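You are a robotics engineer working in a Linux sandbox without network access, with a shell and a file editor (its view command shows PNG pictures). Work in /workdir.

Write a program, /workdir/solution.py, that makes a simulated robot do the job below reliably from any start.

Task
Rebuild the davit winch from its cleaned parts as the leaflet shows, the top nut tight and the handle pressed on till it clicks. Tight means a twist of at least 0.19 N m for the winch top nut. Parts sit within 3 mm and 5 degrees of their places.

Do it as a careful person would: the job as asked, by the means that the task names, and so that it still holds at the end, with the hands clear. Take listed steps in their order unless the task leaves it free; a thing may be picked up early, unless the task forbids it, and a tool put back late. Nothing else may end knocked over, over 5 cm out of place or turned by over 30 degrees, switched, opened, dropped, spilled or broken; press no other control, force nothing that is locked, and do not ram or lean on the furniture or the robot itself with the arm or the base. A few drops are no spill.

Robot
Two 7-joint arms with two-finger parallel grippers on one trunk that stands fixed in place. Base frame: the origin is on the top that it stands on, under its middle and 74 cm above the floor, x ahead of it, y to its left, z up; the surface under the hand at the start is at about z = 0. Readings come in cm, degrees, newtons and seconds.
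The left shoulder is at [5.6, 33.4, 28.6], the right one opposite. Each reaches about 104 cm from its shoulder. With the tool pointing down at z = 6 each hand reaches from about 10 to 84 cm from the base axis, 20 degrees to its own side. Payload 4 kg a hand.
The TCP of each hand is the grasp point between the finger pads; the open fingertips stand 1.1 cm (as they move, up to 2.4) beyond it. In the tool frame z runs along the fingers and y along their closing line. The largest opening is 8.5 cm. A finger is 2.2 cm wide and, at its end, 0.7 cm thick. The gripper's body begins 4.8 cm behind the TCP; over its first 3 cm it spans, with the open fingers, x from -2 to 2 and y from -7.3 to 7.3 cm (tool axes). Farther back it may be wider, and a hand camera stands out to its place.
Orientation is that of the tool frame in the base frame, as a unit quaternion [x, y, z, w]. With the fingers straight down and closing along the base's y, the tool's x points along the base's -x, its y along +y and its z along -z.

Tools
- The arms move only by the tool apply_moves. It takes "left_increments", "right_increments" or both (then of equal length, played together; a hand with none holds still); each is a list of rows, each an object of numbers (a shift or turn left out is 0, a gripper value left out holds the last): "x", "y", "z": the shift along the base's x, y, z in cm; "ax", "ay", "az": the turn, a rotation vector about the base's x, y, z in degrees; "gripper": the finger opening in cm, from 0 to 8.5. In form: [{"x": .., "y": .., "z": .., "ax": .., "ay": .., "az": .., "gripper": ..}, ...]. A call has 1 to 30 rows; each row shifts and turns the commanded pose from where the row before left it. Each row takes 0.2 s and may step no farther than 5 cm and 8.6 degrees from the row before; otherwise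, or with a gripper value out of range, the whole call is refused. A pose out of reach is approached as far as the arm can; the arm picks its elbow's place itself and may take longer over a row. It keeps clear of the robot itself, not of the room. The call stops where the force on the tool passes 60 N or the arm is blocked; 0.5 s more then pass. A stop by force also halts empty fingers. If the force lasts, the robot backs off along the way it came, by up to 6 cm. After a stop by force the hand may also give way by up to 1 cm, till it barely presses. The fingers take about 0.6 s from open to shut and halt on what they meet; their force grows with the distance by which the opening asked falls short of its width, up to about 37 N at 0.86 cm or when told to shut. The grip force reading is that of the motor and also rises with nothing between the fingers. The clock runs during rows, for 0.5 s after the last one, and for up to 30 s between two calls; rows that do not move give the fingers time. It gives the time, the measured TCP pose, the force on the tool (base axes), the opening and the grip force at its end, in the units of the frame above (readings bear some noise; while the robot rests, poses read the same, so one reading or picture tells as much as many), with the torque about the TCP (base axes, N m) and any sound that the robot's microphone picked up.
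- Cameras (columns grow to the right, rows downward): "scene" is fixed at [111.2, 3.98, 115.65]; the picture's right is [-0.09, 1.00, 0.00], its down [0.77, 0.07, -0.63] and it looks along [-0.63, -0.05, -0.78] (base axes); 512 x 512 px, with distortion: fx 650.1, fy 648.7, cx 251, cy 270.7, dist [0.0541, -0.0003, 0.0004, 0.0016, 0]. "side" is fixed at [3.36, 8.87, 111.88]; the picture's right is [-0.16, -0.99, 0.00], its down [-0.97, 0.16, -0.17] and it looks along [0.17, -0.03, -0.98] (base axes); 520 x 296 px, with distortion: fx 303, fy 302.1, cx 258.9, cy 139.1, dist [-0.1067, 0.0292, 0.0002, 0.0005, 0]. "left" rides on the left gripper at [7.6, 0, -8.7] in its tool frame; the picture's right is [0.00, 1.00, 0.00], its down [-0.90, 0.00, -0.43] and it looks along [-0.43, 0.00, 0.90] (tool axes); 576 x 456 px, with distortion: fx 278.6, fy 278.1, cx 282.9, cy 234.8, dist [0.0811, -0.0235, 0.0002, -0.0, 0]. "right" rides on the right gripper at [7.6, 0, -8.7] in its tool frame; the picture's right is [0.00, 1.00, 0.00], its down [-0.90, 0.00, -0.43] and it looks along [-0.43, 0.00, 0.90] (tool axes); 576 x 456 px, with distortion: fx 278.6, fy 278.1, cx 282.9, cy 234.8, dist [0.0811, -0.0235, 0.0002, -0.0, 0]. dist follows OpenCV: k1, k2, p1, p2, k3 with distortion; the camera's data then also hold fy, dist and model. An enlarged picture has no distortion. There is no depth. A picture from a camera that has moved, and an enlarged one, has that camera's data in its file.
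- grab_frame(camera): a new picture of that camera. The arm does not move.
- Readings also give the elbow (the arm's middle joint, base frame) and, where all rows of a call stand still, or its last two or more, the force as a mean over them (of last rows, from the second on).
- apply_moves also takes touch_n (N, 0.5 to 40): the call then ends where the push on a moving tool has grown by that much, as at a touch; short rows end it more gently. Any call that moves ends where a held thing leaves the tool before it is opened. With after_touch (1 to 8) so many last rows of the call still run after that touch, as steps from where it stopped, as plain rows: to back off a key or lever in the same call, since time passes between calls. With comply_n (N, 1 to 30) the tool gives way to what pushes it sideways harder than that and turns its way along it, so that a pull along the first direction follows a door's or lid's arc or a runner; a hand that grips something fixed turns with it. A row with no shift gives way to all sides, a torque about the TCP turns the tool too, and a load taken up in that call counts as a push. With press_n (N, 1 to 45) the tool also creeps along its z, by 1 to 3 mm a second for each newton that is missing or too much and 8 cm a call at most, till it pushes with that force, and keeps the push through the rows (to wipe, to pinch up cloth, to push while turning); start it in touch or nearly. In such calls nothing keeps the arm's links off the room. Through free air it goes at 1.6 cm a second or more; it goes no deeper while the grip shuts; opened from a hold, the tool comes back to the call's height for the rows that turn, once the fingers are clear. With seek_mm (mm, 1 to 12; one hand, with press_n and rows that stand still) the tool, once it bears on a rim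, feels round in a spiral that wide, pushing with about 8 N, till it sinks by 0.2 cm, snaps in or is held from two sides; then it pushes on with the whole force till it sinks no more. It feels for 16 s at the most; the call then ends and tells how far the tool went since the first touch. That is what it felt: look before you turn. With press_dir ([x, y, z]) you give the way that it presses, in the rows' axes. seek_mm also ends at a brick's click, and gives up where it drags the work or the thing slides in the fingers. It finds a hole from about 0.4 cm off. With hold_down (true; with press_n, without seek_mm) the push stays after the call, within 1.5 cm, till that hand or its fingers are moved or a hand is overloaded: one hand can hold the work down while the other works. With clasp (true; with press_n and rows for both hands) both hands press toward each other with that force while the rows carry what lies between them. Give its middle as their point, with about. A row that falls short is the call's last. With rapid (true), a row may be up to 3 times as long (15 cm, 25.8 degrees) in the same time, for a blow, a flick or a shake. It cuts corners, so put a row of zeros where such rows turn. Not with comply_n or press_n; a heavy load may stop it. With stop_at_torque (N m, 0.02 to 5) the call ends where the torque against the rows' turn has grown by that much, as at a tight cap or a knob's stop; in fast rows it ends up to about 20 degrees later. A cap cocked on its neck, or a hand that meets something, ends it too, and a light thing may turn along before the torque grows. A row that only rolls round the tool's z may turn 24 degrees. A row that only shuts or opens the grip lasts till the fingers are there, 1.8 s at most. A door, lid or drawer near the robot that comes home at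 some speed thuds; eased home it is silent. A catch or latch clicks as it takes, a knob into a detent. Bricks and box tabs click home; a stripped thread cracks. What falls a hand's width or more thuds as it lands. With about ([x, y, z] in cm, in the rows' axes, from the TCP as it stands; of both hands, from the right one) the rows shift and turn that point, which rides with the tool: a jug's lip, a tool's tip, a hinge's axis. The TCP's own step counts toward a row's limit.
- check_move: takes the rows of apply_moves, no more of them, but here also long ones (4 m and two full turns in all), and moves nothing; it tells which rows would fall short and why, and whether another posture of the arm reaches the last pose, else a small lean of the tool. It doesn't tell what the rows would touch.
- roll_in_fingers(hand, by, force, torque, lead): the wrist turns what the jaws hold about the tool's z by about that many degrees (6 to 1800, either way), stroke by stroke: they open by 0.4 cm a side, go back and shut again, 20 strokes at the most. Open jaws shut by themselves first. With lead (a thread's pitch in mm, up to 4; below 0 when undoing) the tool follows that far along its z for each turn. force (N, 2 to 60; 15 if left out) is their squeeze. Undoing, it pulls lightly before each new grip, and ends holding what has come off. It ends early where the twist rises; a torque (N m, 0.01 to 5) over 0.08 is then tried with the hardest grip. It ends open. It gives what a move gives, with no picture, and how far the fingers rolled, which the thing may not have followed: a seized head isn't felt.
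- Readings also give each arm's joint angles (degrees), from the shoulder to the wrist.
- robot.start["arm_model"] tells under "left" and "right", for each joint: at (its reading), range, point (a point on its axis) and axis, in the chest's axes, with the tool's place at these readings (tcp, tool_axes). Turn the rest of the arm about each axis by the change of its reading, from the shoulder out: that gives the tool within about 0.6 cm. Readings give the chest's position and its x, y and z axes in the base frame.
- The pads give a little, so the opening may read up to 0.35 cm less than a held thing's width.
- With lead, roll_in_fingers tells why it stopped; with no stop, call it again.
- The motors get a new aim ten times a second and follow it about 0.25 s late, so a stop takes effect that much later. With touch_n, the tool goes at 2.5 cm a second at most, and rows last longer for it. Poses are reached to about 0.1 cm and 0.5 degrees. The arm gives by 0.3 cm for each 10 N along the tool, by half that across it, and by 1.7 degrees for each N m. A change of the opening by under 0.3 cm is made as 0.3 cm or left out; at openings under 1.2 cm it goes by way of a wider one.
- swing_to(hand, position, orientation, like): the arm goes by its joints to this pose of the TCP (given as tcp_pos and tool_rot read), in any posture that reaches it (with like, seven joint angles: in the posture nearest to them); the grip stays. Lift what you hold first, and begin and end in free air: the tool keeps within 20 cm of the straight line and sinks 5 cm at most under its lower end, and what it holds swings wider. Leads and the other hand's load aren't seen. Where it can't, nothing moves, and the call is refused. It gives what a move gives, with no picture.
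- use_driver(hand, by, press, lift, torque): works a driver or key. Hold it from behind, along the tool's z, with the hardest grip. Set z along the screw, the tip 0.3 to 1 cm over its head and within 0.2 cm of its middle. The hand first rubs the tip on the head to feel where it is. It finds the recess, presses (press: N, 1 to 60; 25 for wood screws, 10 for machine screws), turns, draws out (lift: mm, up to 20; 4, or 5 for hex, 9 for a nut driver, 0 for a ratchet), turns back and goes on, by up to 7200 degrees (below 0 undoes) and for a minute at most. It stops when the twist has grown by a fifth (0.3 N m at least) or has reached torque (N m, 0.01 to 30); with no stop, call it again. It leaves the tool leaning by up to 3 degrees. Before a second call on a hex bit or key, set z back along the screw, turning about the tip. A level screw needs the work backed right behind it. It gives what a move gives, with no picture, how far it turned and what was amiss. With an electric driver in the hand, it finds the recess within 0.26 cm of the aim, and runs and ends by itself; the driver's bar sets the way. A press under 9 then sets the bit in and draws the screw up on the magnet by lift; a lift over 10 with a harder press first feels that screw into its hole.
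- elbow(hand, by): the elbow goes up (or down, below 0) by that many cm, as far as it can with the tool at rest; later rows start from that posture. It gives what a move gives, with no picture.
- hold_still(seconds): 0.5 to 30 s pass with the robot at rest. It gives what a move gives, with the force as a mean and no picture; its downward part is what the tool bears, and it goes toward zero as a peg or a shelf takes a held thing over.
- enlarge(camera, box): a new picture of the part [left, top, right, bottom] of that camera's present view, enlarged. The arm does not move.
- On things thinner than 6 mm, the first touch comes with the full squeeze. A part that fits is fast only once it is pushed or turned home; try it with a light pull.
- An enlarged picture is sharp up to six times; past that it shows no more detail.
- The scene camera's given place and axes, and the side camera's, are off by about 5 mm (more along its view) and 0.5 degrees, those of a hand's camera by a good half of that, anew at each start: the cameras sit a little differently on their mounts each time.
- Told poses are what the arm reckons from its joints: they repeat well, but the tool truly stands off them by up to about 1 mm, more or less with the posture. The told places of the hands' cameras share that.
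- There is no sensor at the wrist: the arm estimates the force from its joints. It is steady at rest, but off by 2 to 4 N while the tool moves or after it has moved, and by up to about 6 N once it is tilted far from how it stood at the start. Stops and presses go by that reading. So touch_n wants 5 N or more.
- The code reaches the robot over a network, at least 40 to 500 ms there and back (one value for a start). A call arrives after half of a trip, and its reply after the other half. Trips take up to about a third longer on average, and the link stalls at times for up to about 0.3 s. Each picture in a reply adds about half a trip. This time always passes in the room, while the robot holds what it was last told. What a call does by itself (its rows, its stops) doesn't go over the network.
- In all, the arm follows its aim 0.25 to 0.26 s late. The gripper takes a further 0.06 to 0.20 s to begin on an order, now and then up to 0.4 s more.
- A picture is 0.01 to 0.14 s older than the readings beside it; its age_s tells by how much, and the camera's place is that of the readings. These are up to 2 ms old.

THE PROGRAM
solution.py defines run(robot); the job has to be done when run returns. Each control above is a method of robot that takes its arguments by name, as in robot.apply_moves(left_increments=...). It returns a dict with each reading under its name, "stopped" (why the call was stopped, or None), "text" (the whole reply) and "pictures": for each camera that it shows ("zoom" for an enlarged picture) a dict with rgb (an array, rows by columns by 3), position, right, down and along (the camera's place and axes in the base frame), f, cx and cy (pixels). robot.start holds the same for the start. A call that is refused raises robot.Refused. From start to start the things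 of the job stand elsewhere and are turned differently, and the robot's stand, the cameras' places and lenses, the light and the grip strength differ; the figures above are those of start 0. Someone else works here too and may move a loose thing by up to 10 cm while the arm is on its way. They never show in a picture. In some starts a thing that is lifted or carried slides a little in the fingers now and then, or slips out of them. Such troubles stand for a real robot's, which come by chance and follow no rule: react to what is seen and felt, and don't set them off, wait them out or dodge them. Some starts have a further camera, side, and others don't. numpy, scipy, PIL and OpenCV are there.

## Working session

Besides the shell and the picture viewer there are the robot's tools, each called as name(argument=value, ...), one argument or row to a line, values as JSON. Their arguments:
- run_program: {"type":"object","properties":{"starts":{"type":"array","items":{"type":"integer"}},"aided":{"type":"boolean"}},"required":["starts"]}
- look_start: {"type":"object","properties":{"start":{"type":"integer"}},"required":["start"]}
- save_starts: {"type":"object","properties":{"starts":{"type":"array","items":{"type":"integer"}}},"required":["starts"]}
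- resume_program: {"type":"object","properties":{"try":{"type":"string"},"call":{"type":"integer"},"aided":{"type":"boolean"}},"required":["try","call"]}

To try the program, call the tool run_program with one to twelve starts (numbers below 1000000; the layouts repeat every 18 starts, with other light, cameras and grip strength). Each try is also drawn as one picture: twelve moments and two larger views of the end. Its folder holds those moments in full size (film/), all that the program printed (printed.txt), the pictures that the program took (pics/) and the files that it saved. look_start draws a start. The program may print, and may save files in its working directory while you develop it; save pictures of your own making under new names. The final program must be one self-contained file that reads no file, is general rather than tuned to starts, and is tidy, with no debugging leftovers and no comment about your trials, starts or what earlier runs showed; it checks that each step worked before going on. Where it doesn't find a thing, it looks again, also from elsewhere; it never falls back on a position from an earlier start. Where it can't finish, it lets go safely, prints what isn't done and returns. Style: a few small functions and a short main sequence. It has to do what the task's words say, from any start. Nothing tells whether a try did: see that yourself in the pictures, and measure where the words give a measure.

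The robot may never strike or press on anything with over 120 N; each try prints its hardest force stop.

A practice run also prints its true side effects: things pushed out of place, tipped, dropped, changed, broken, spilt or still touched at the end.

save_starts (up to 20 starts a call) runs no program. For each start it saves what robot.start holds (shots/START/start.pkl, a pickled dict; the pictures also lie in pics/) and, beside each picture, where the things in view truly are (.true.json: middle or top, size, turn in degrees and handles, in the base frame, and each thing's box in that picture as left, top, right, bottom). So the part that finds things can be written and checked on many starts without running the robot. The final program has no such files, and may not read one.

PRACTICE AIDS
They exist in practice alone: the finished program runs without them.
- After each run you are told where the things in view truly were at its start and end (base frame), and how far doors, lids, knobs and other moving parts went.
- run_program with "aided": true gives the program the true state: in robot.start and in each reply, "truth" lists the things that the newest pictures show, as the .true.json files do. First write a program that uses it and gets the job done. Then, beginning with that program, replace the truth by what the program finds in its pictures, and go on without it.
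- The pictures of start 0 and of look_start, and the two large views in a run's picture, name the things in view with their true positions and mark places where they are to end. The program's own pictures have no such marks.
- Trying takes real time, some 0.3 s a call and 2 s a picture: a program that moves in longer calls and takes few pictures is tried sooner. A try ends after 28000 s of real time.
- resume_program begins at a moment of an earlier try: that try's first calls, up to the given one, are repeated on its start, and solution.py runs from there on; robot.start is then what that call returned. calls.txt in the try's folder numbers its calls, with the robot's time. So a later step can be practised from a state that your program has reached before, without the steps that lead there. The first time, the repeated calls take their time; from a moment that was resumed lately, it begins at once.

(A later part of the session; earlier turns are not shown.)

run_program(
  starts=[196,197,200,202,203,204,205,206,208,210,211,212],
)

```text
start 196: the program ran to its end; ended at 1794 s after 605 calls; force stops 0; side effects: none; picture: runs/053_start196/film.png
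truly, at the start (base frame, cm): large winch gear middle [25.6, 15.4, 1.9], turned -90.0 degrees; small winch gear middle [26.9, 34.8, 1.9], turned 86.0 degrees; small winch gear middle [21.2, 40.2, 2.2], turned 85.0 degrees; small winch gear middle [23.4, 33.4, 1.9], turned -130.0 degrees; gear carrier middle [44.1, 17.9, 2.2], turned -78.0 degrees; winch pawl middle [43.6, -6.3, 1.9], turned 96.0 degrees; winch pawl middle [16.8, 27.9, 0.7], turned 93.0 degrees; winch pawl middle [28.8, 29.6, 1.9], turned 84.0 degrees; roller bearing middle [42.4, 31.9, 2.5], turned 17.0 degrees; bearing spacer middle [36.7, 35.9, 2.0], turned -164.0 degrees; roller bearing middle [55.1, 33.2, 1.3], turned 46.0 degrees; winch drum middle [43.1, -17.6, 6.4], turned -90.0 degrees; winch top plate middle [45.6, -30.6, 2.3], turned -90.0 degrees; winch top nut middle [37.1, -30.6, 1.8], turned -90.0 degrees; winch handle middle [25.6, -21.1, 4.9], turned -90.0 degrees; winch pedestal middle [35.6, 1.4, 9.1], turned -90.0 degrees
truly, at the end (base frame, cm): large winch gear middle [35.6, 1.4, 3.9], turned -105.0 degrees; small winch gear middle [34.0, 4.2, 3.9], turned -72.0 degrees; small winch gear middle [34.0, -1.4, 3.9], turned -124.0 degrees; small winch gear middle [38.8, 1.4, 3.9], turned -154.0 degrees; gear carrier middle [35.6, 1.4, 5.6], turned -90.0 degrees; winch pawl middle [37.2, -1.5, 5.8], turned 30.0 degrees; winch pawl middle [37.3, 4.3, 5.8], turned 150.0 degrees; roller bearing middle [35.6, 1.4, 7.8], turned 15.0 degrees; bearing spacer middle [35.6, 1.4, 9.9], turned -165.0 degrees; roller bearing middle [35.6, 1.4, 12.0], turned 44.0 degrees; winch drum middle [35.6, 1.4, 8.4], turned -93.0 degrees; winch top plate middle [35.6, 1.4, 13.9], turned -90.0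 degrees; winch top nut middle [35.6, 1.4, 14.7], turned -137.0 degrees; winch handle middle [35.6, -6.1, 19.2], turned -90.0 degrees; watermaker pressure knob middle [59.8, -71.0, 39.0], turned to 0.0 degrees (shut 0.0, open 180.0)
truly, parts that move: watermaker pressure knob turns from 0 (shut) to 180 (open) degrees: 0 at the start, 0 to 0 on the way, 0 at the end
The winch is rebuilt: the top nut is tight and the handle has clicked.

start 197: the program ran to its end; ended at 1742 s after 648 calls; force stops 0; side effects: none; picture: runs/053_start197/film.png
truly, at the start (base frame, cm): large winch gear middle [25.6, 15.4, 1.9], turned -90.0 degrees; small winch gear middle [20.9, 35.3, 1.9], turned -168.0 degrees; small winch gear middle [32.2, 38.9, 1.9], turned 90.0 degrees; small winch gear middle [16.2, 7.2, 0.7], turned 146.0 degrees; gear carrier middle [44.1, 17.9, 2.2], turned -78.0 degrees; winch pawl middle [49.2, 3.6, 1.9], turned 33.0 degrees; winch pawl middle [29.6, 29.2, 1.9], turned 178.0 degrees; winch pawl middle [22.0, 31.3, 1.9], turned -85.0 degrees; roller bearing middle [47.7, 28.8, 2.5], turned 178.0 degrees; bearing spacer middle [37.5, 35.3, 2.0], turned -91.0 degrees; roller bearing middle [55.4, 38.3, 1.3], turned -156.0 degrees; winch drum middle [43.1, -17.6, 6.4], turned -90.0 degrees; winch top plate middle [45.6, -30.6, 2.3], turned -90.0 degrees; winch top nut middle [37.1, -25.0, 1.8], turned -29.0 degrees; winch handle middle [25.6, -21.1, 4.9], turned -90.0 degrees; winch pedestal middle [35.6, 1.4, 9.1], turned -90.0 degrees
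truly, at the end (base frame, cm): large winch gear middle [35.6, 1.4, 3.9], turned -106.0 degrees; small winch gear middle [34.0, 4.2, 3.9], turned -26.0 degrees; small winch gear middle [38.8, 1.4, 3.9], turned 71.0 degrees; small winch gear middle [34.0, -1.4, 3.9], turned 26.0 degrees; gear carrier middle [35.5, 1.4, 5.6], turned -90.0 degrees; winch pawl middle [32.3, 1.4, 5.8], turned -89.0 degrees; winch pawl middle [37.3, 4.2, 5.8], turned 151.0 degrees; winch pawl middle [37.1, -1.5, 5.8], turned 31.0 degrees; roller bearing middle [35.6, 1.4, 7.8], turned -167.0 degrees; bearing spacer middle [35.6, 1.4, 9.9], turned -74.0 degrees; roller bearing middle [35.5, 1.4, 12.0], turned -159.0 degrees; winch drum middle [35.6, 1.4, 8.4], turned -88.0 degrees; winch top plate middle [35.6, 1.4, 13.9], turned -90.0 degrees; winch top nut middle [35.6, 1.4, 14.7], turned -77.0 degrees; winch handle middle [35.5, -6.1, 19.2], turned -91.0 degrees
Trying again: the small gear is not in the fingers.
The winch is rebuilt: the top nut is tight and the handle has clicked.

start 200: the simulator could not run this start; take another

start 202: the program ran to its end; ended at 1377 s after 342 calls; force stops 0; side effects: none; picture: runs/053_start202/film.png
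truly, at the start (base frame, cm): large winch gear middle [25.6, 15.4, 1.9], turned -90.0 degrees; small winch gear middle [16.7, 33.0, 0.7], turned 23.0 degrees; small winch gear middle [25.9, 40.0, 2.2], turned 163.0 degrees; small winch gear middle [31.4, 25.9, 1.9], turned 14.0 degrees; gear carrier middle [44.1, 17.9, 2.2], turned -78.0 degrees; winch pawl middle [49.4, 9.7, 1.9], turned 21.0 degrees; winch pawl middle [20.2, 26.6, 1.9], turned 47.0 degrees; winch pawl middle [15.7, 38.0, 0.5], turned -68.0 degrees; roller bearing middle [47.7, 29.6, 2.5], turned -55.0 degrees; bearing spacer middle [32.8, 35.4, 2.0], turned 9.0 degrees; roller bearing middle [41.6, 39.4, 2.7], turned -149.0 degrees; winch drum middle [44.8, -12.1, 6.4], turned 176.0 degrees; winch top plate middle [45.6, -30.6, 2.3], turned -90.0 degrees; winch top nut middle [35.6, -25.1, 1.8], turned 119.0 degrees; winch handle middle [25.6, -21.1, 4.9], turned -90.0 degrees; winch pedestal middle [35.6, 1.4, 9.1], turned -90.0 degrees
truly, at the end (base frame, cm): large winch gear middle [35.8, 1.5, 3.5], turned 126.0 degrees; small winch gear middle [16.7, 33.0, 0.7], turned 23.0 degrees; small winch gear middle [25.9, 40.0, 2.2], turned 163.0 degrees; small winch gear middle [31.4, 25.9, 1.9], turned 14.0 degrees; gear carrier middle [44.1, 17.9, 2.2], turned -78.0 degrees; winch pawl middle [49.4, 9.7, 1.9], turned 21.0 degrees; winch pawl middle [20.2, 26.6, 1.9], turned 47.0 degrees; winch pawl middle [15.7, 38.0, 0.5], turned -68.0 degrees; roller bearing middle [47.7, 29.6, 2.5], turned -55.0 degrees; bearing spacer middle [32.8, 35.4, 2.0], turned 9.0 degrees; roller bearing middle [41.6, 39.4, 2.7], turned -149.0 degrees; winch drum middle [44.8, -12.1, 6.4], turned 176.0 degrees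; winch top plate middle [45.6, -30.6, 2.3], turned -90.0 degrees; winch top nut middle [35.6, -25.1, 1.8], turned 119.0 degrees; winch handle middle [25.6, -21.1, 4.9], turned -90.0 degrees
Trying again: the large gear is not in the fingers.
Trying again: the large gear is not in the fingers.
Trying again: no large gear is within reach.
Trying again: the large gear is not where it should be.
Trying again: no large gear is within reach.
Trying again: no large gear is within reach.
Trying again: no large gear is within reach.
Trying again: no large gear is within reach.
Trying again: no large gear is within reach.
Trying again: no large gear is within reach.
Trying again: no large gear is within reach.
Trying again: no large gear is within reach.
Trying again: no large gear is within reach.
Trying again: no large gear is within reach.
Trying again: no large gear is within reach.
Trying again: no large gear is within reach.
Trying again: no large gear is within reach.
Trying again: no large gear is within reach.
Trying again: no large gear is within reach.
Trying again: no large gear is within reach.
Trying again: no large gear is within reach.
Trying again: no large gear is within reach.
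Trying again: no large gear is within reach.
Trying again: no large gear is within reach.
Stopped: the large gear could not be fitted. Not fitted: large gear, small gear, small gear, small gear, carrier, pawl, pawl, pawl, bearing, spacer, bearing, drum, top plate, top nut, handle.

start 203: the program ran to its end; ended at 1968 s after 701 calls; force stops 0; side effects: none; picture: runs/053_start203/film.png
truly, at the start (base frame, cm): large winch gear middle [10.2, -10.0, 0.7], turned 77.0 degrees; small winch gear middle [11.2, 26.0, 0.7], turned -37.0 degrees; small winch gear middle [27.5, 27.0, 1.9], turned 94.0 degrees; small winch gear middle [23.1, 26.8, 1.9], turned -149.0 degrees; gear carrier middle [37.8, 8.0, 2.2], turned 107.0 degrees; winch pawl middle [28.7, 6.2, 1.9], turned -20.0 degrees; winch pawl middle [15.1, 21.0, 1.9], turned -93.0 degrees; winch pawl middle [15.5, 0.2, 1.9], turned -86.0 degrees; roller bearing middle [40.3, 19.5, 2.5], turned -11.0 degrees; bearing spacer middle [33.6, 21.2, 2.0], turned -173.0 degrees; roller bearing middle [50.9, 17.0, 1.3], turned 3.0 degrees; winch drum middle [38.7, -25.7, 6.4], turned -5.0 degrees; winch top plate middle [40.6, -40.6, 2.3], turned -90.0 degrees; winch top nut middle [30.5, -35.6, 1.8], turned -59.0 degrees; winch handle middle [20.6, -31.1, 4.9], turned -90.0 degrees; winch leaflet middle [58.9, -12.2, 13.3], turned -90.0 degrees
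truly, at the end (base frame, cm): large winch gear middle [30.7, -8.6, 3.9], turned 89.0 degrees; small winch gear middle [29.0, -11.4, 3.9], turned -50.0 degrees; small winch gear middle [33.8, -8.6, 3.9], turned 138.0 degrees; small winch gear middle [29.0, -5.7, 3.9], turned 8.0 degrees; gear carrier middle [30.6, -8.6, 5.6], turned -90.0 degrees; winch pawl middle [32.3, -5.8, 5.8], turned 151.0 degrees; roller bearing middle [30.6, -8.5, 7.8], turned -8.0 degrees; bearing spacer middle [30.6, -8.5, 9.9], turned -171.0 degrees; roller bearing middle [30.6, -8.6, 12.0], turned 0.0 degrees; winch drum middle [30.7, -8.5, 8.4], turned -4.0 degrees; winch top plate middle [30.6, -8.6, 13.9], turned -91.0 degrees; winch top nut middle [30.6, -8.6, 14.7], turned -107.0 degrees; winch handle middle [30.5, -16.1, 19.2], turned -90.0 degrees
Trying again: the pawl is not in the fingers.
The winch is rebuilt: the top nut is tight and the handle has clicked.

start 204: the program ran to its end; ended at 1998 s after 763 calls; force stops 0; side effects: none; picture: runs/053_start204/film.png
truly, at the start (base frame, cm): large winch gear middle [16.1, 32.0, 0.7], turned 32.0 degrees; small winch gear middle [21.8, 39.2, 1.9], turned 117.0 degrees; small winch gear middle [31.6, 27.0, 1.9], turned -80.0 degrees; small winch gear middle [27.3, 34.5, 1.9], turned 50.0 degrees; gear carrier middle [41.2, 19.6, 2.2], turned -179.0 degrees; winch pawl middle [46.3, 7.8, 1.9], turned 78.0 degrees; winch pawl middle [16.9, 4.2, 0.7], turned -55.0 degrees; winch pawl middle [33.6, 29.7, 1.9], turned 30.0 degrees; roller bearing middle [55.0, 35.3, 1.3], turned 94.0 degrees; bearing spacer middle [39.3, 38.5, 2.0], turned -46.0 degrees; roller bearing middle [47.8, 39.6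, 2.8], turned 140.0 degrees; winch drum middle [43.1, -17.6, 6.4], turned -90.0 degrees; winch top plate middle [45.6, -30.6, 2.3], turned -90.0 degrees; winch top nut middle [55.1, -30.7, 0.6], turned 100.0 degrees; winch handle middle [25.6, -21.1, 4.9], turned -90.0 degrees; winch pedestal middle [35.6, 1.4, 9.1], turned -90.0 degrees
truly, at the end (base frame, cm): large winch gear middle [35.6, 1.5, 3.9], turned 24.0 degrees; small winch gear middle [34.0, 4.3, 3.9], turned 176.0 degrees; small winch gear middle [38.8, 1.4, 3.9], turned 26.0 degrees; gear carrier middle [35.6, 1.4, 5.6], turned 150.0 degrees; winch pawl middle [32.3, 1.5, 5.8], turned -89.0 degrees; winch pawl middle [37.3, 4.2, 5.8], turned 151.0 degrees; roller bearing middle [35.6, 1.4, 12.0], turned 97.0 degrees; bearing spacer middle [35.6, 1.4, 9.9], turned -89.0 degrees; roller bearing middle [35.6, 1.4, 7.8], turned -175.0 degrees; winch drum middle [35.7, 1.5, 8.4], turned -90.0 degrees; winch top plate middle [35.5, 1.4, 13.9], turned -90.0 degrees; winch top nut middle [35.6, 1.4, 14.7], turned 61.0 degrees; winch handle middle [35.6, -6.1, 19.2], turned -90.0 degrees
Trying again: the small gear is not in the fingers.
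Trying again: the arm does not get there.
Trying again: the small gear is not in the fingers.
Trying again: the bearing is not in the fingers.
The winch is rebuilt: the top nut is tight and the handle has clicked.

start 205: the program ran to its end; ended at 1923 s after 665 calls; force stops 0; side effects: none; picture: runs/053_start205/film.png
truly, at the start (base frame, cm): large winch gear middle [16.1, 30.7, 0.7], turned 65.0 degrees; small winch gear middle [16.8, 10.5, 0.7], turned 5.0 degrees; small winch gear middle [23.9, 37.9, 1.9], turned -124.0 degrees; small winch gear middle [15.8, 25.0, 0.7], turned -151.0 degrees; gear carrier middle [44.1, 17.9, 2.2], turned -78.0 degrees; winch pawl middle [33.7, 16.2, 1.9], turned -20.0 degrees; winch pawl middle [16.1, -1.6, 0.5], turned 78.0 degrees; winch pawl middle [26.6, 38.1, 1.9], turned 148.0 degrees; roller bearing middle [43.0, 28.7, 2.5], turned -27.0 degrees; bearing spacer middle [38.4, 38.4, 2.0], turned -137.0 degrees; roller bearing middle [46.6, 35.4, 2.5], turned -90.0 degrees; winch drum middle [43.1, -17.6, 6.4], turned -90.0 degrees; winch top plate middle [45.6, -30.6, 2.3], turned -90.0 degrees; winch top nut middle [37.0, -26.1, 1.8], turned 31.0 degrees; winch handle middle [25.6, -21.1, 4.9], turned -90.0 degrees; winch pedestal middle [35.6, 1.4, 9.1], turned -90.0 degrees
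truly, at the end (base frame, cm): large winch gear middle [35.4, 1.4, 3.9], turned -90.0 degrees; small winch gear middle [33.8, -1.4, 3.9], turned 9.0 degrees; gear carrier middle [35.4, 1.4, 5.6], turned -91.0 degrees; winch pawl middle [32.1, 1.5, 5.8], turned -90.0 degrees; roller bearing middle [35.4, 1.5, 7.8], turned -28.0 degrees; bearing spacer middle [35.5, 1.5, 9.9], turned -133.0 degrees; roller bearing middle [35.5, 1.5, 12.0], turned -74.0 degrees; winch drum middle [35.5, 1.5, 8.4], turned -85.0 degrees; winch top plate middle [35.5, 1.4, 13.9], turned -90.0 degrees; winch top nut middle [35.5, 1.4, 14.7], turned -20.0 degrees; winch handle middle [35.4, -6.1, 19.2], turned -90.0 degrees; watermaker pressure knob middle [59.8, -71.0, 39.0], turned to 0.0 degrees (shut 0.0, open 180.0)
truly, parts that move: watermaker pressure knob turns from 0 (shut) to 180 (open) degrees: 0 at the start, 0 to 0 on the way, 0 at the end
The winch is rebuilt: the top nut is tight and the handle has clicked.

start 206: the program ran to its end; ended at 1896 s after 681 calls; force stops 0; side effects: none; picture: runs/053_start206/film.png
truly, at the start (base frame, cm): large winch gear middle [25.6, 15.4, 1.9], turned -90.0 degrees; small winch gear middle [24.3, 29.4, 1.9], turned -108.0 degrees; small winch gear middle [31.3, 26.9, 1.9], turned 121.0 degrees; small winch gear middle [28.4, 33.2, 1.9], turned -67.0 degrees; gear carrier middle [42.4, 16.6, 2.2], turned 83.0 degrees; winch pawl middle [48.7, 6.5, 1.9], turned 102.0 degrees; winch pawl middle [31.5, 37.4, 1.9], turned -152.0 degrees; winch pawl middle [-1.0, 32.5, 0.7], turned 21.0 degrees; roller bearing middle [55.4, 33.6, 1.3], turned -53.0 degrees; bearing spacer middle [42.5, 24.9,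 2.0], turned -171.0 degrees; roller bearing middle [42.6, 37.4, 2.5], turned -125.0 degrees; winch drum middle [42.7, -15.8, 6.4], turned 85.0 degrees; winch top plate middle [45.6, -30.6, 2.3], turned -90.0 degrees; winch top nut middle [54.9, -28.9, 0.6], turned -143.0 degrees; winch handle middle [25.6, -21.1, 4.9], turned -90.0 degrees; winch leaflet middle [63.0, 0.0, 13.3], turned -90.0 degrees
truly, at the end (base frame, cm): large winch gear middle [35.6, 1.4, 3.9], turned -106.0 degrees; small winch gear middle [38.8, 1.4, 3.9], turned -110.0 degrees; small winch gear middle [34.0, -1.4, 3.9], turned 124.0 degrees; small winch gear middle [34.0, 4.2, 3.9], turned -162.0 degrees; gear carrier middle [35.6, 1.4, 5.6], turned 30.0 degrees; winch pawl middle [32.3, 1.5, 5.8], turned -90.0 degrees; winch pawl middle [37.4, 4.2, 5.8], turned 150.0 degrees; winch pawl middle [37.3, -1.5, 5.8], turned 30.0 degrees; roller bearing middle [35.6, 1.5, 12.0], turned -53.0 degrees; bearing spacer middle [35.6, 1.4, 9.9], turned -158.0 degrees; roller bearing middle [35.6, 1.5, 7.8], turned -113.0 degrees; winch drum middle [35.6, 1.5, 8.4], turned 83.0 degrees; winch top plate middle [35.6, 1.4, 13.9], turned -90.0 degrees; winch top nut middle [35.6, 1.4, 14.7], turned 163.0 degrees; winch handle middle [35.6, -6.1, 19.2], turned -90.0 degrees
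The winch is rebuilt: the top nut is tight and the handle has clicked.

start 208: the program ran to its end; ended at 2634 s after 952 calls; force stops 0; side effects: none; picture: runs/053_start208/film.png
truly, at the start (base frame, cm): large winch gear middle [30.8, 36.5, 1.9], turned 112.0 degrees; small winch gear middle [16.4, 40.0, 0.7], turned 154.0 degrees; small winch gear middle [30.0, 43.8, 1.9], turned 23.0 degrees; small winch gear middle [16.2, 8.7, 0.7], turned 39.0 degrees; gear carrier middle [44.1, 22.9, 2.2], turned -78.0 degrees; winch pawl middle [33.7, 21.2, 1.9], turned -20.0 degrees; winch pawl middle [19.5, 39.2, 2.2], turned -147.0 degrees; winch pawl middle [16.7, 19.0, 0.7], turned -125.0 degrees; roller bearing middle [41.0, 36.3, 2.5], turned 141.0 degrees; bearing spacer middle [38.6, 40.4, 2.0], turned -90.0 degrees; roller bearing middle [46.9, 39.1, 2.5], turned 86.0 degrees; winch drum middle [43.1, -12.6, 6.4], turned -90.0 degrees; winch top plate middle [45.6, -25.6, 2.3], turned -90.0 degrees; winch top nut middle [55.0, -27.2, 0.6], turned -4.0 degrees; winch handle middle [25.6, -16.1, 4.9], turned -90.0 degrees; winch pedestal middle [35.6, 6.4, 9.1], turned -90.0 degrees
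truly, at the end (base frame, cm): large winch gear middle [35.6, 6.4, 3.9], turned 97.0 degrees; small winch gear middle [34.0, 3.6, 3.9], turned -78.0 degrees; small winch gear middle [38.9, 6.4, 3.9], turned -64.0 degrees; small winch gear middle [34.0, 9.2, 3.9], turned 153.0 degrees; gear carrier middle [35.6, 6.4, 5.6], turned -90.0 degrees; winch pawl middle [37.3, 9.3, 5.8], turned 150.0 degrees; roller bearing middle [35.6, 6.4, 7.8], turned 142.0 degrees; bearing spacer middle [35.6, 6.4, 9.9], turned -105.0 degrees; roller bearing middle [35.6, 6.4, 12.0], turned 90.0 degrees; winch drum middle [35.7, 6.5, 8.4], turned -82.0 degrees; winch top plate middle [35.6, 6.4, 13.9], turned -90.0 degrees; winch top nut middle [35.6, 6.4, 14.7], turned -65.0 degrees; winch handle middle [35.6, -1.1, 19.2], turned -90.0 degrees; watermaker pressure knob middle [59.8, -66.0, 39.0], turned to 0.0 degrees (shut 0.0, open 180.0)
truly, parts that move: watermaker pressure knob turns from 0 (shut) to 180 (open) degrees: 0 at the start, 0 to 0 on the way, 0 at the end; watermaker seacock turns from 0 (shut) to 90 (open) degrees: -0 at the start, -0 to -0 on the way, -0 at the end
Trying again: the small gear is not in the fingers.
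Trying again: the pawl is not in the fingers.
Trying again: the spacer is not in the fingers.
Trying again: the bearing is not in the fingers.
Trying again: the drum is not in the fingers.
The winch is rebuilt: the top nut is tight and the handle has clicked.

start 210: the program ran to its end; ended at 2250 s after 884 calls; force stops 0; side effects: none; picture: runs/053_start210/film.png
truly, at the start (base frame, cm): large winch gear middle [16.1, 2.3, 0.7], turned -32.0 degrees; small winch gear middle [28.6, 37.6, 1.9], turned -171.0 degrees; small winch gear middle [21.3, 34.2, 1.9], turned 177.0 degrees; small winch gear middle [20.1, 29.5, 1.9], turned 0.0 degrees; gear carrier middle [44.1, 17.9, 2.2], turned -78.0 degrees; winch pawl middle [33.7, 16.2, 1.9], turned -20.0 degrees; winch pawl middle [20.0, 24.9, 1.9], turned 90.0 degrees; winch pawl middle [37.1, 10.7, 1.7], turned -82.0 degrees; roller bearing middle [45.7, 30.0, 2.5], turned -114.0 degrees; bearing spacer middle [44.7, 39.2, 2.2], turned -15.0 degrees; roller bearing middle [55.4, 36.8, 1.3], turned -44.0 degrees; winch drum middle [43.1, -17.6, 6.4], turned -90.0 degrees; winch top plate middle [45.6, -30.6, 2.3], turned -90.0 degrees; winch top nut middle [39.1, -40.7, 0.6], turned 76.0 degrees; winch handle middle [25.6, -21.1, 4.9], turned -90.0 degrees; winch leaflet middle [63.8, -4.7, 13.3], turned -91.0 degrees
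truly, at the end (base frame, cm): large winch gear middle [35.6, 1.4, 3.9], turned -178.0 degrees; small winch gear middle [34.0, 4.2, 3.9], turned 41.0 degrees; small winch gear middle [38.9, 1.4, 3.9], turned -154.0 degrees; small winch gear middle [34.0, -1.4, 3.9], turned -102.0 degrees; gear carrier middle [35.5, 1.4, 5.6], turned -90.0 degrees; winch pawl middle [32.2, 1.5, 5.8], turned -89.0 degrees; winch pawl middle [37.3, 4.3, 5.8], turned 151.0 degrees; winch pawl middle [37.2, -1.5, 5.8], turned 30.0 degrees; roller bearing middle [35.6, 1.4, 7.8], turned -113.0 degrees; bearing spacer middle [35.6, 1.4, 9.9], turned 16.0 degrees; roller bearing middle [35.6, 1.4, 12.0], turned -45.0 degrees; winch drum middle [35.7, 1.4, 8.4], turned -92.0 degrees; winch top plate middle [35.6, 1.4, 13.9], turned -90.0 degrees; winch top nut middle [35.6, 1.4, 14.7], turned 30.0 degrees; winch handle middle [35.6, -6.1, 19.2], turned -90.0 degrees; watermaker pressure knob middle [59.8, -71.0, 39.0], turned to 0.0 degrees (shut 0.0, open 180.0)
truly, parts that move: watermaker pressure knob turns from 0 (shut) to 180 (open) degrees: 0 at the start, 0 to 0 on the way, 0 at the end; watermaker seacock turns from 0 (shut) to 90 (open) degrees: -0 at the start, -0 to -0 on the way, -0 at the end
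Trying again: the large gear is not in the fingers.
Trying again: the small gear is not in the fingers.
Trying again: the pawl is not in the fingers.
The winch is rebuilt: the top nut is tight and the handle has clicked.

start 211: the program ran to its end; ended at 1649 s after 599 calls; force stops 0; side effects: none; picture: runs/053_start211/film.png
truly, at the start (base frame, cm): large winch gear middle [10.6, 6.7, 0.7], turned 122.0 degrees; small winch gear middle [27.3, 32.3, 1.9], turned 115.0 degrees; small winch gear middle [10.9, 23.1, 0.7], turned -80.0 degrees; small winch gear middle [16.0, 29.9, 1.9], turned 129.0 degrees; gear carrier middle [40.5, 17.1, 2.2], turned -87.0 degrees; winch pawl middle [28.7, 11.2, 1.9], turned -20.0 degrees; winch pawl middle [20.2, 34.7, 1.9], turned 10.0 degrees; winch pawl middle [15.8, 19.5, 1.9], turned -145.0 degrees; roller bearing middle [35.0, 28.5, 2.5], turned 153.0 degrees; bearing spacer middle [35.0, 32.5, 2.0], turned 8.0 degrees; roller bearing middle [42.0, 33.8, 2.5], turned 1.0 degrees; winch drum middle [38.1, -22.6, 6.4], turned -90.0 degrees; winch top plate middle [40.6, -35.6, 2.3], turned -90.0 degrees; winch top nut middle [30.6, -30.5, 1.8], turned 75.0 degrees; winch handle middle [20.6, -26.1, 4.9], turned -90.0 degrees; winch pedestal middle [30.6, -3.6, 9.1], turned -90.0 degrees
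truly, at the end (base frame, cm): large winch gear middle [30.6, -3.6, 3.9], turned 125.0 degrees; small winch gear middle [29.0, -0.8, 3.9], turned 18.0 degrees; small winch gear middle [29.0, -6.4, 3.9], turned 168.0 degrees; small winch gear middle [33.9, -3.6, 3.9], turned 138.0 degrees; gear carrier middle [30.6, -3.6, 5.6], turned -90.0 degrees; winch pawl middle [32.4, -0.7, 5.8], turned 148.0 degrees; roller bearing middle [30.6, -3.6, 7.8], turned 150.0 degrees; bearing spacer middle [30.6, -3.6, 9.9], turned 15.0 degrees; roller bearing middle [30.6, -3.6, 12.0], turned -1.0 degrees; winch drum middle [30.7, -3.6, 8.4], turned -91.0 degrees; winch top plate middle [30.6, -3.6, 13.9], turned -93.0 degrees; winch top nut middle [30.6, -3.6, 14.7], turned 29.0 degrees; winch handle middle [30.6, -11.1, 19.2], turned -90.0 degrees
The winch is rebuilt: the top nut is tight and the handle has clicked.

start 212: the simulator could not run this start; take another
```

```bash
cd /workdir && ls runs/053_start202 runs/053_start202/film && ls runs/053_start202/pics | wc -l && head -150 runs/053_start202/calls.txt | cut -c1-200
```

```text
runs/053_start202:
calls.txt
film
film.png
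pics
printed.txt
solution.py

runs/053_start202/film:
00_0s.png
01_40s.png
02_76s.png
03_118s.png
04_202s.png
05_301s.png
06_391s.png
07_547s.png
08_775s.png
09_1040s.png
10_1239s.png
11_1377s.png
222
1 0.1 s check_move
2 6.7 s apply_moves
3 8.5 s apply_moves
4 8.6 s check_move
5 15.0 s apply_moves
6 15.1 s enlarge
7 15.7 s check_move
8 20.2 s apply_moves
9 21.2 s hold_still
10 21.4 s enlarge
11 21.5 s check_move
12 26.0 s apply_moves
13 27.1 s hold_still
14 27.2 s enlarge
15 27.4 s check_move
16 31.1 s apply_moves
17 32.2 s hold_still
18 32.3 s enlarge
19 34.4 s check_move
20 39.7 s apply_moves
21 39.8 s check_move
22 45.7 s apply_moves
23 46.8 s hold_still
24 46.9 s enlarge
25 47.1 s check_move
26 51.5 s apply_moves
27 52.6 s hold_still
28 52.7 s enlarge
29 52.8 s check_move
30 56.6 s apply_moves
31 57.7 s hold_still
32 57.8 s enlarge
33 59.9 s check_move
34 64.3 s apply_moves
35 65.4 s hold_still
36 65.5 s enlarge
37 67.3 s check_move
38 69.9 s apply_moves
39 71.0 s hold_still
40 71.1 s enlarge
41 72.5 s enlarge
42 76.4 s enlarge
43 80.2 s enlarge
44 82.4 s enlarge
45 83.3 s enlarge
46 86.6 s enlarge
47 89.4 s enlarge
48 92.3 s enlarge
49 95.2 s enlarge
50 98.2 s enlarge
51 101.6 s check_move
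52 103.4 s apply_moves
53 104.5 s hold_still
54 104.6 s enlarge
55 106.0 s enlarge
56 110.1 s enlarge
57 113.3 s enlarge
58 114.2 s enlarge
59 117.5 s enlarge
60 121.1 s enlarge
61 123.6 s enlarge
62 126.7 s enlarge
63 126.8 s enlarge
64 146.2 s enlarge
65 148.3 s check_move
66 151.3 s apply_moves
67 152.7 s hold_still
68 153.1 s enlarge
69 160.0 s enlarge
70 170.4 s enlarge
71 184.7 s enlarge
72 190.1 s check_move
73 192.3 s apply_moves
74 193.7 s hold_still
75 194.1 s enlarge
76 202.2 s enlarge
77 217.6 s enlarge
78 219.9 s check_move
79 225.0 s apply_moves
80 225.4 s check_move
81 229.2 s apply_moves
82 230.7 s hold_still
83 231.1 s enlarge
84 242.9 s enlarge
85 253.5 s enlarge
86 255.7 s enlarge
87 263.5 s check_move
88 265.7 s apply_moves
89 267.2 s hold_still
90 267.7 s enlarge
91 275.5 s enlarge
92 301.2 s check_move
93 304.9 s apply_moves
94 305.3 s check_move
95 312.1 s apply_moves
96 318.0 s apply_moves
97 319.6 s apply_moves
98 320.0 s enlarge
99 332.4 s apply_moves
100 333.5 s apply_moves
101 335.4 s apply_moves
102 337.2 s apply_moves
103 339.0 s apply_moves
104 340.5 s apply_moves
105 342.2 s apply_moves
106 343.8 s apply_moves
107 344.7 s check_move
108 350.8 s apply_moves
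109 352.2 s hold_still
110 352.7 s enlarge
111 359.9 s check_move
112 362.3 s apply_moves
113 364.8 s hold_still
114 365.2 s enlarge
115 366.3 s enlarge
116 390.7 s check_move
117 397.6 s apply_moves
118 398.7 s apply_moves
119 404.8 s apply_moves
120 406.0 s apply_moves
121 406.4 s enlarge
122 417.1 s apply_moves
123 418.2 s apply_moves
124 419.2 s apply_moves
125 420.3 s apply_moves
126 421.4 s apply_moves
127 423.1 s apply_moves
128 424.8 s apply_moves
129 426.6 s apply_moves
130 428.6 s apply_moves
131 429.0 s check_move
132 435.9 s apply_moves
133 440.1 s apply_moves
134 442.1 s apply_moves
135 443.6 s hold_still
136 444.1 s enlarge
137 445.4 s apply_moves
138 449.7 s apply_moves
139 450.1 s check_move
140 451.7 s apply_moves
141 452.9 s apply_moves
142 454.3 s apply_moves
143 455.6 s apply_moves
144 455.9 s check_move
145 460.7 s apply_moves
146 462.1 s hold_still
147 462.4 s enlarge
148 465.0 s check_move
149 467.2 s apply_moves
150 468.8 s hold_still
```

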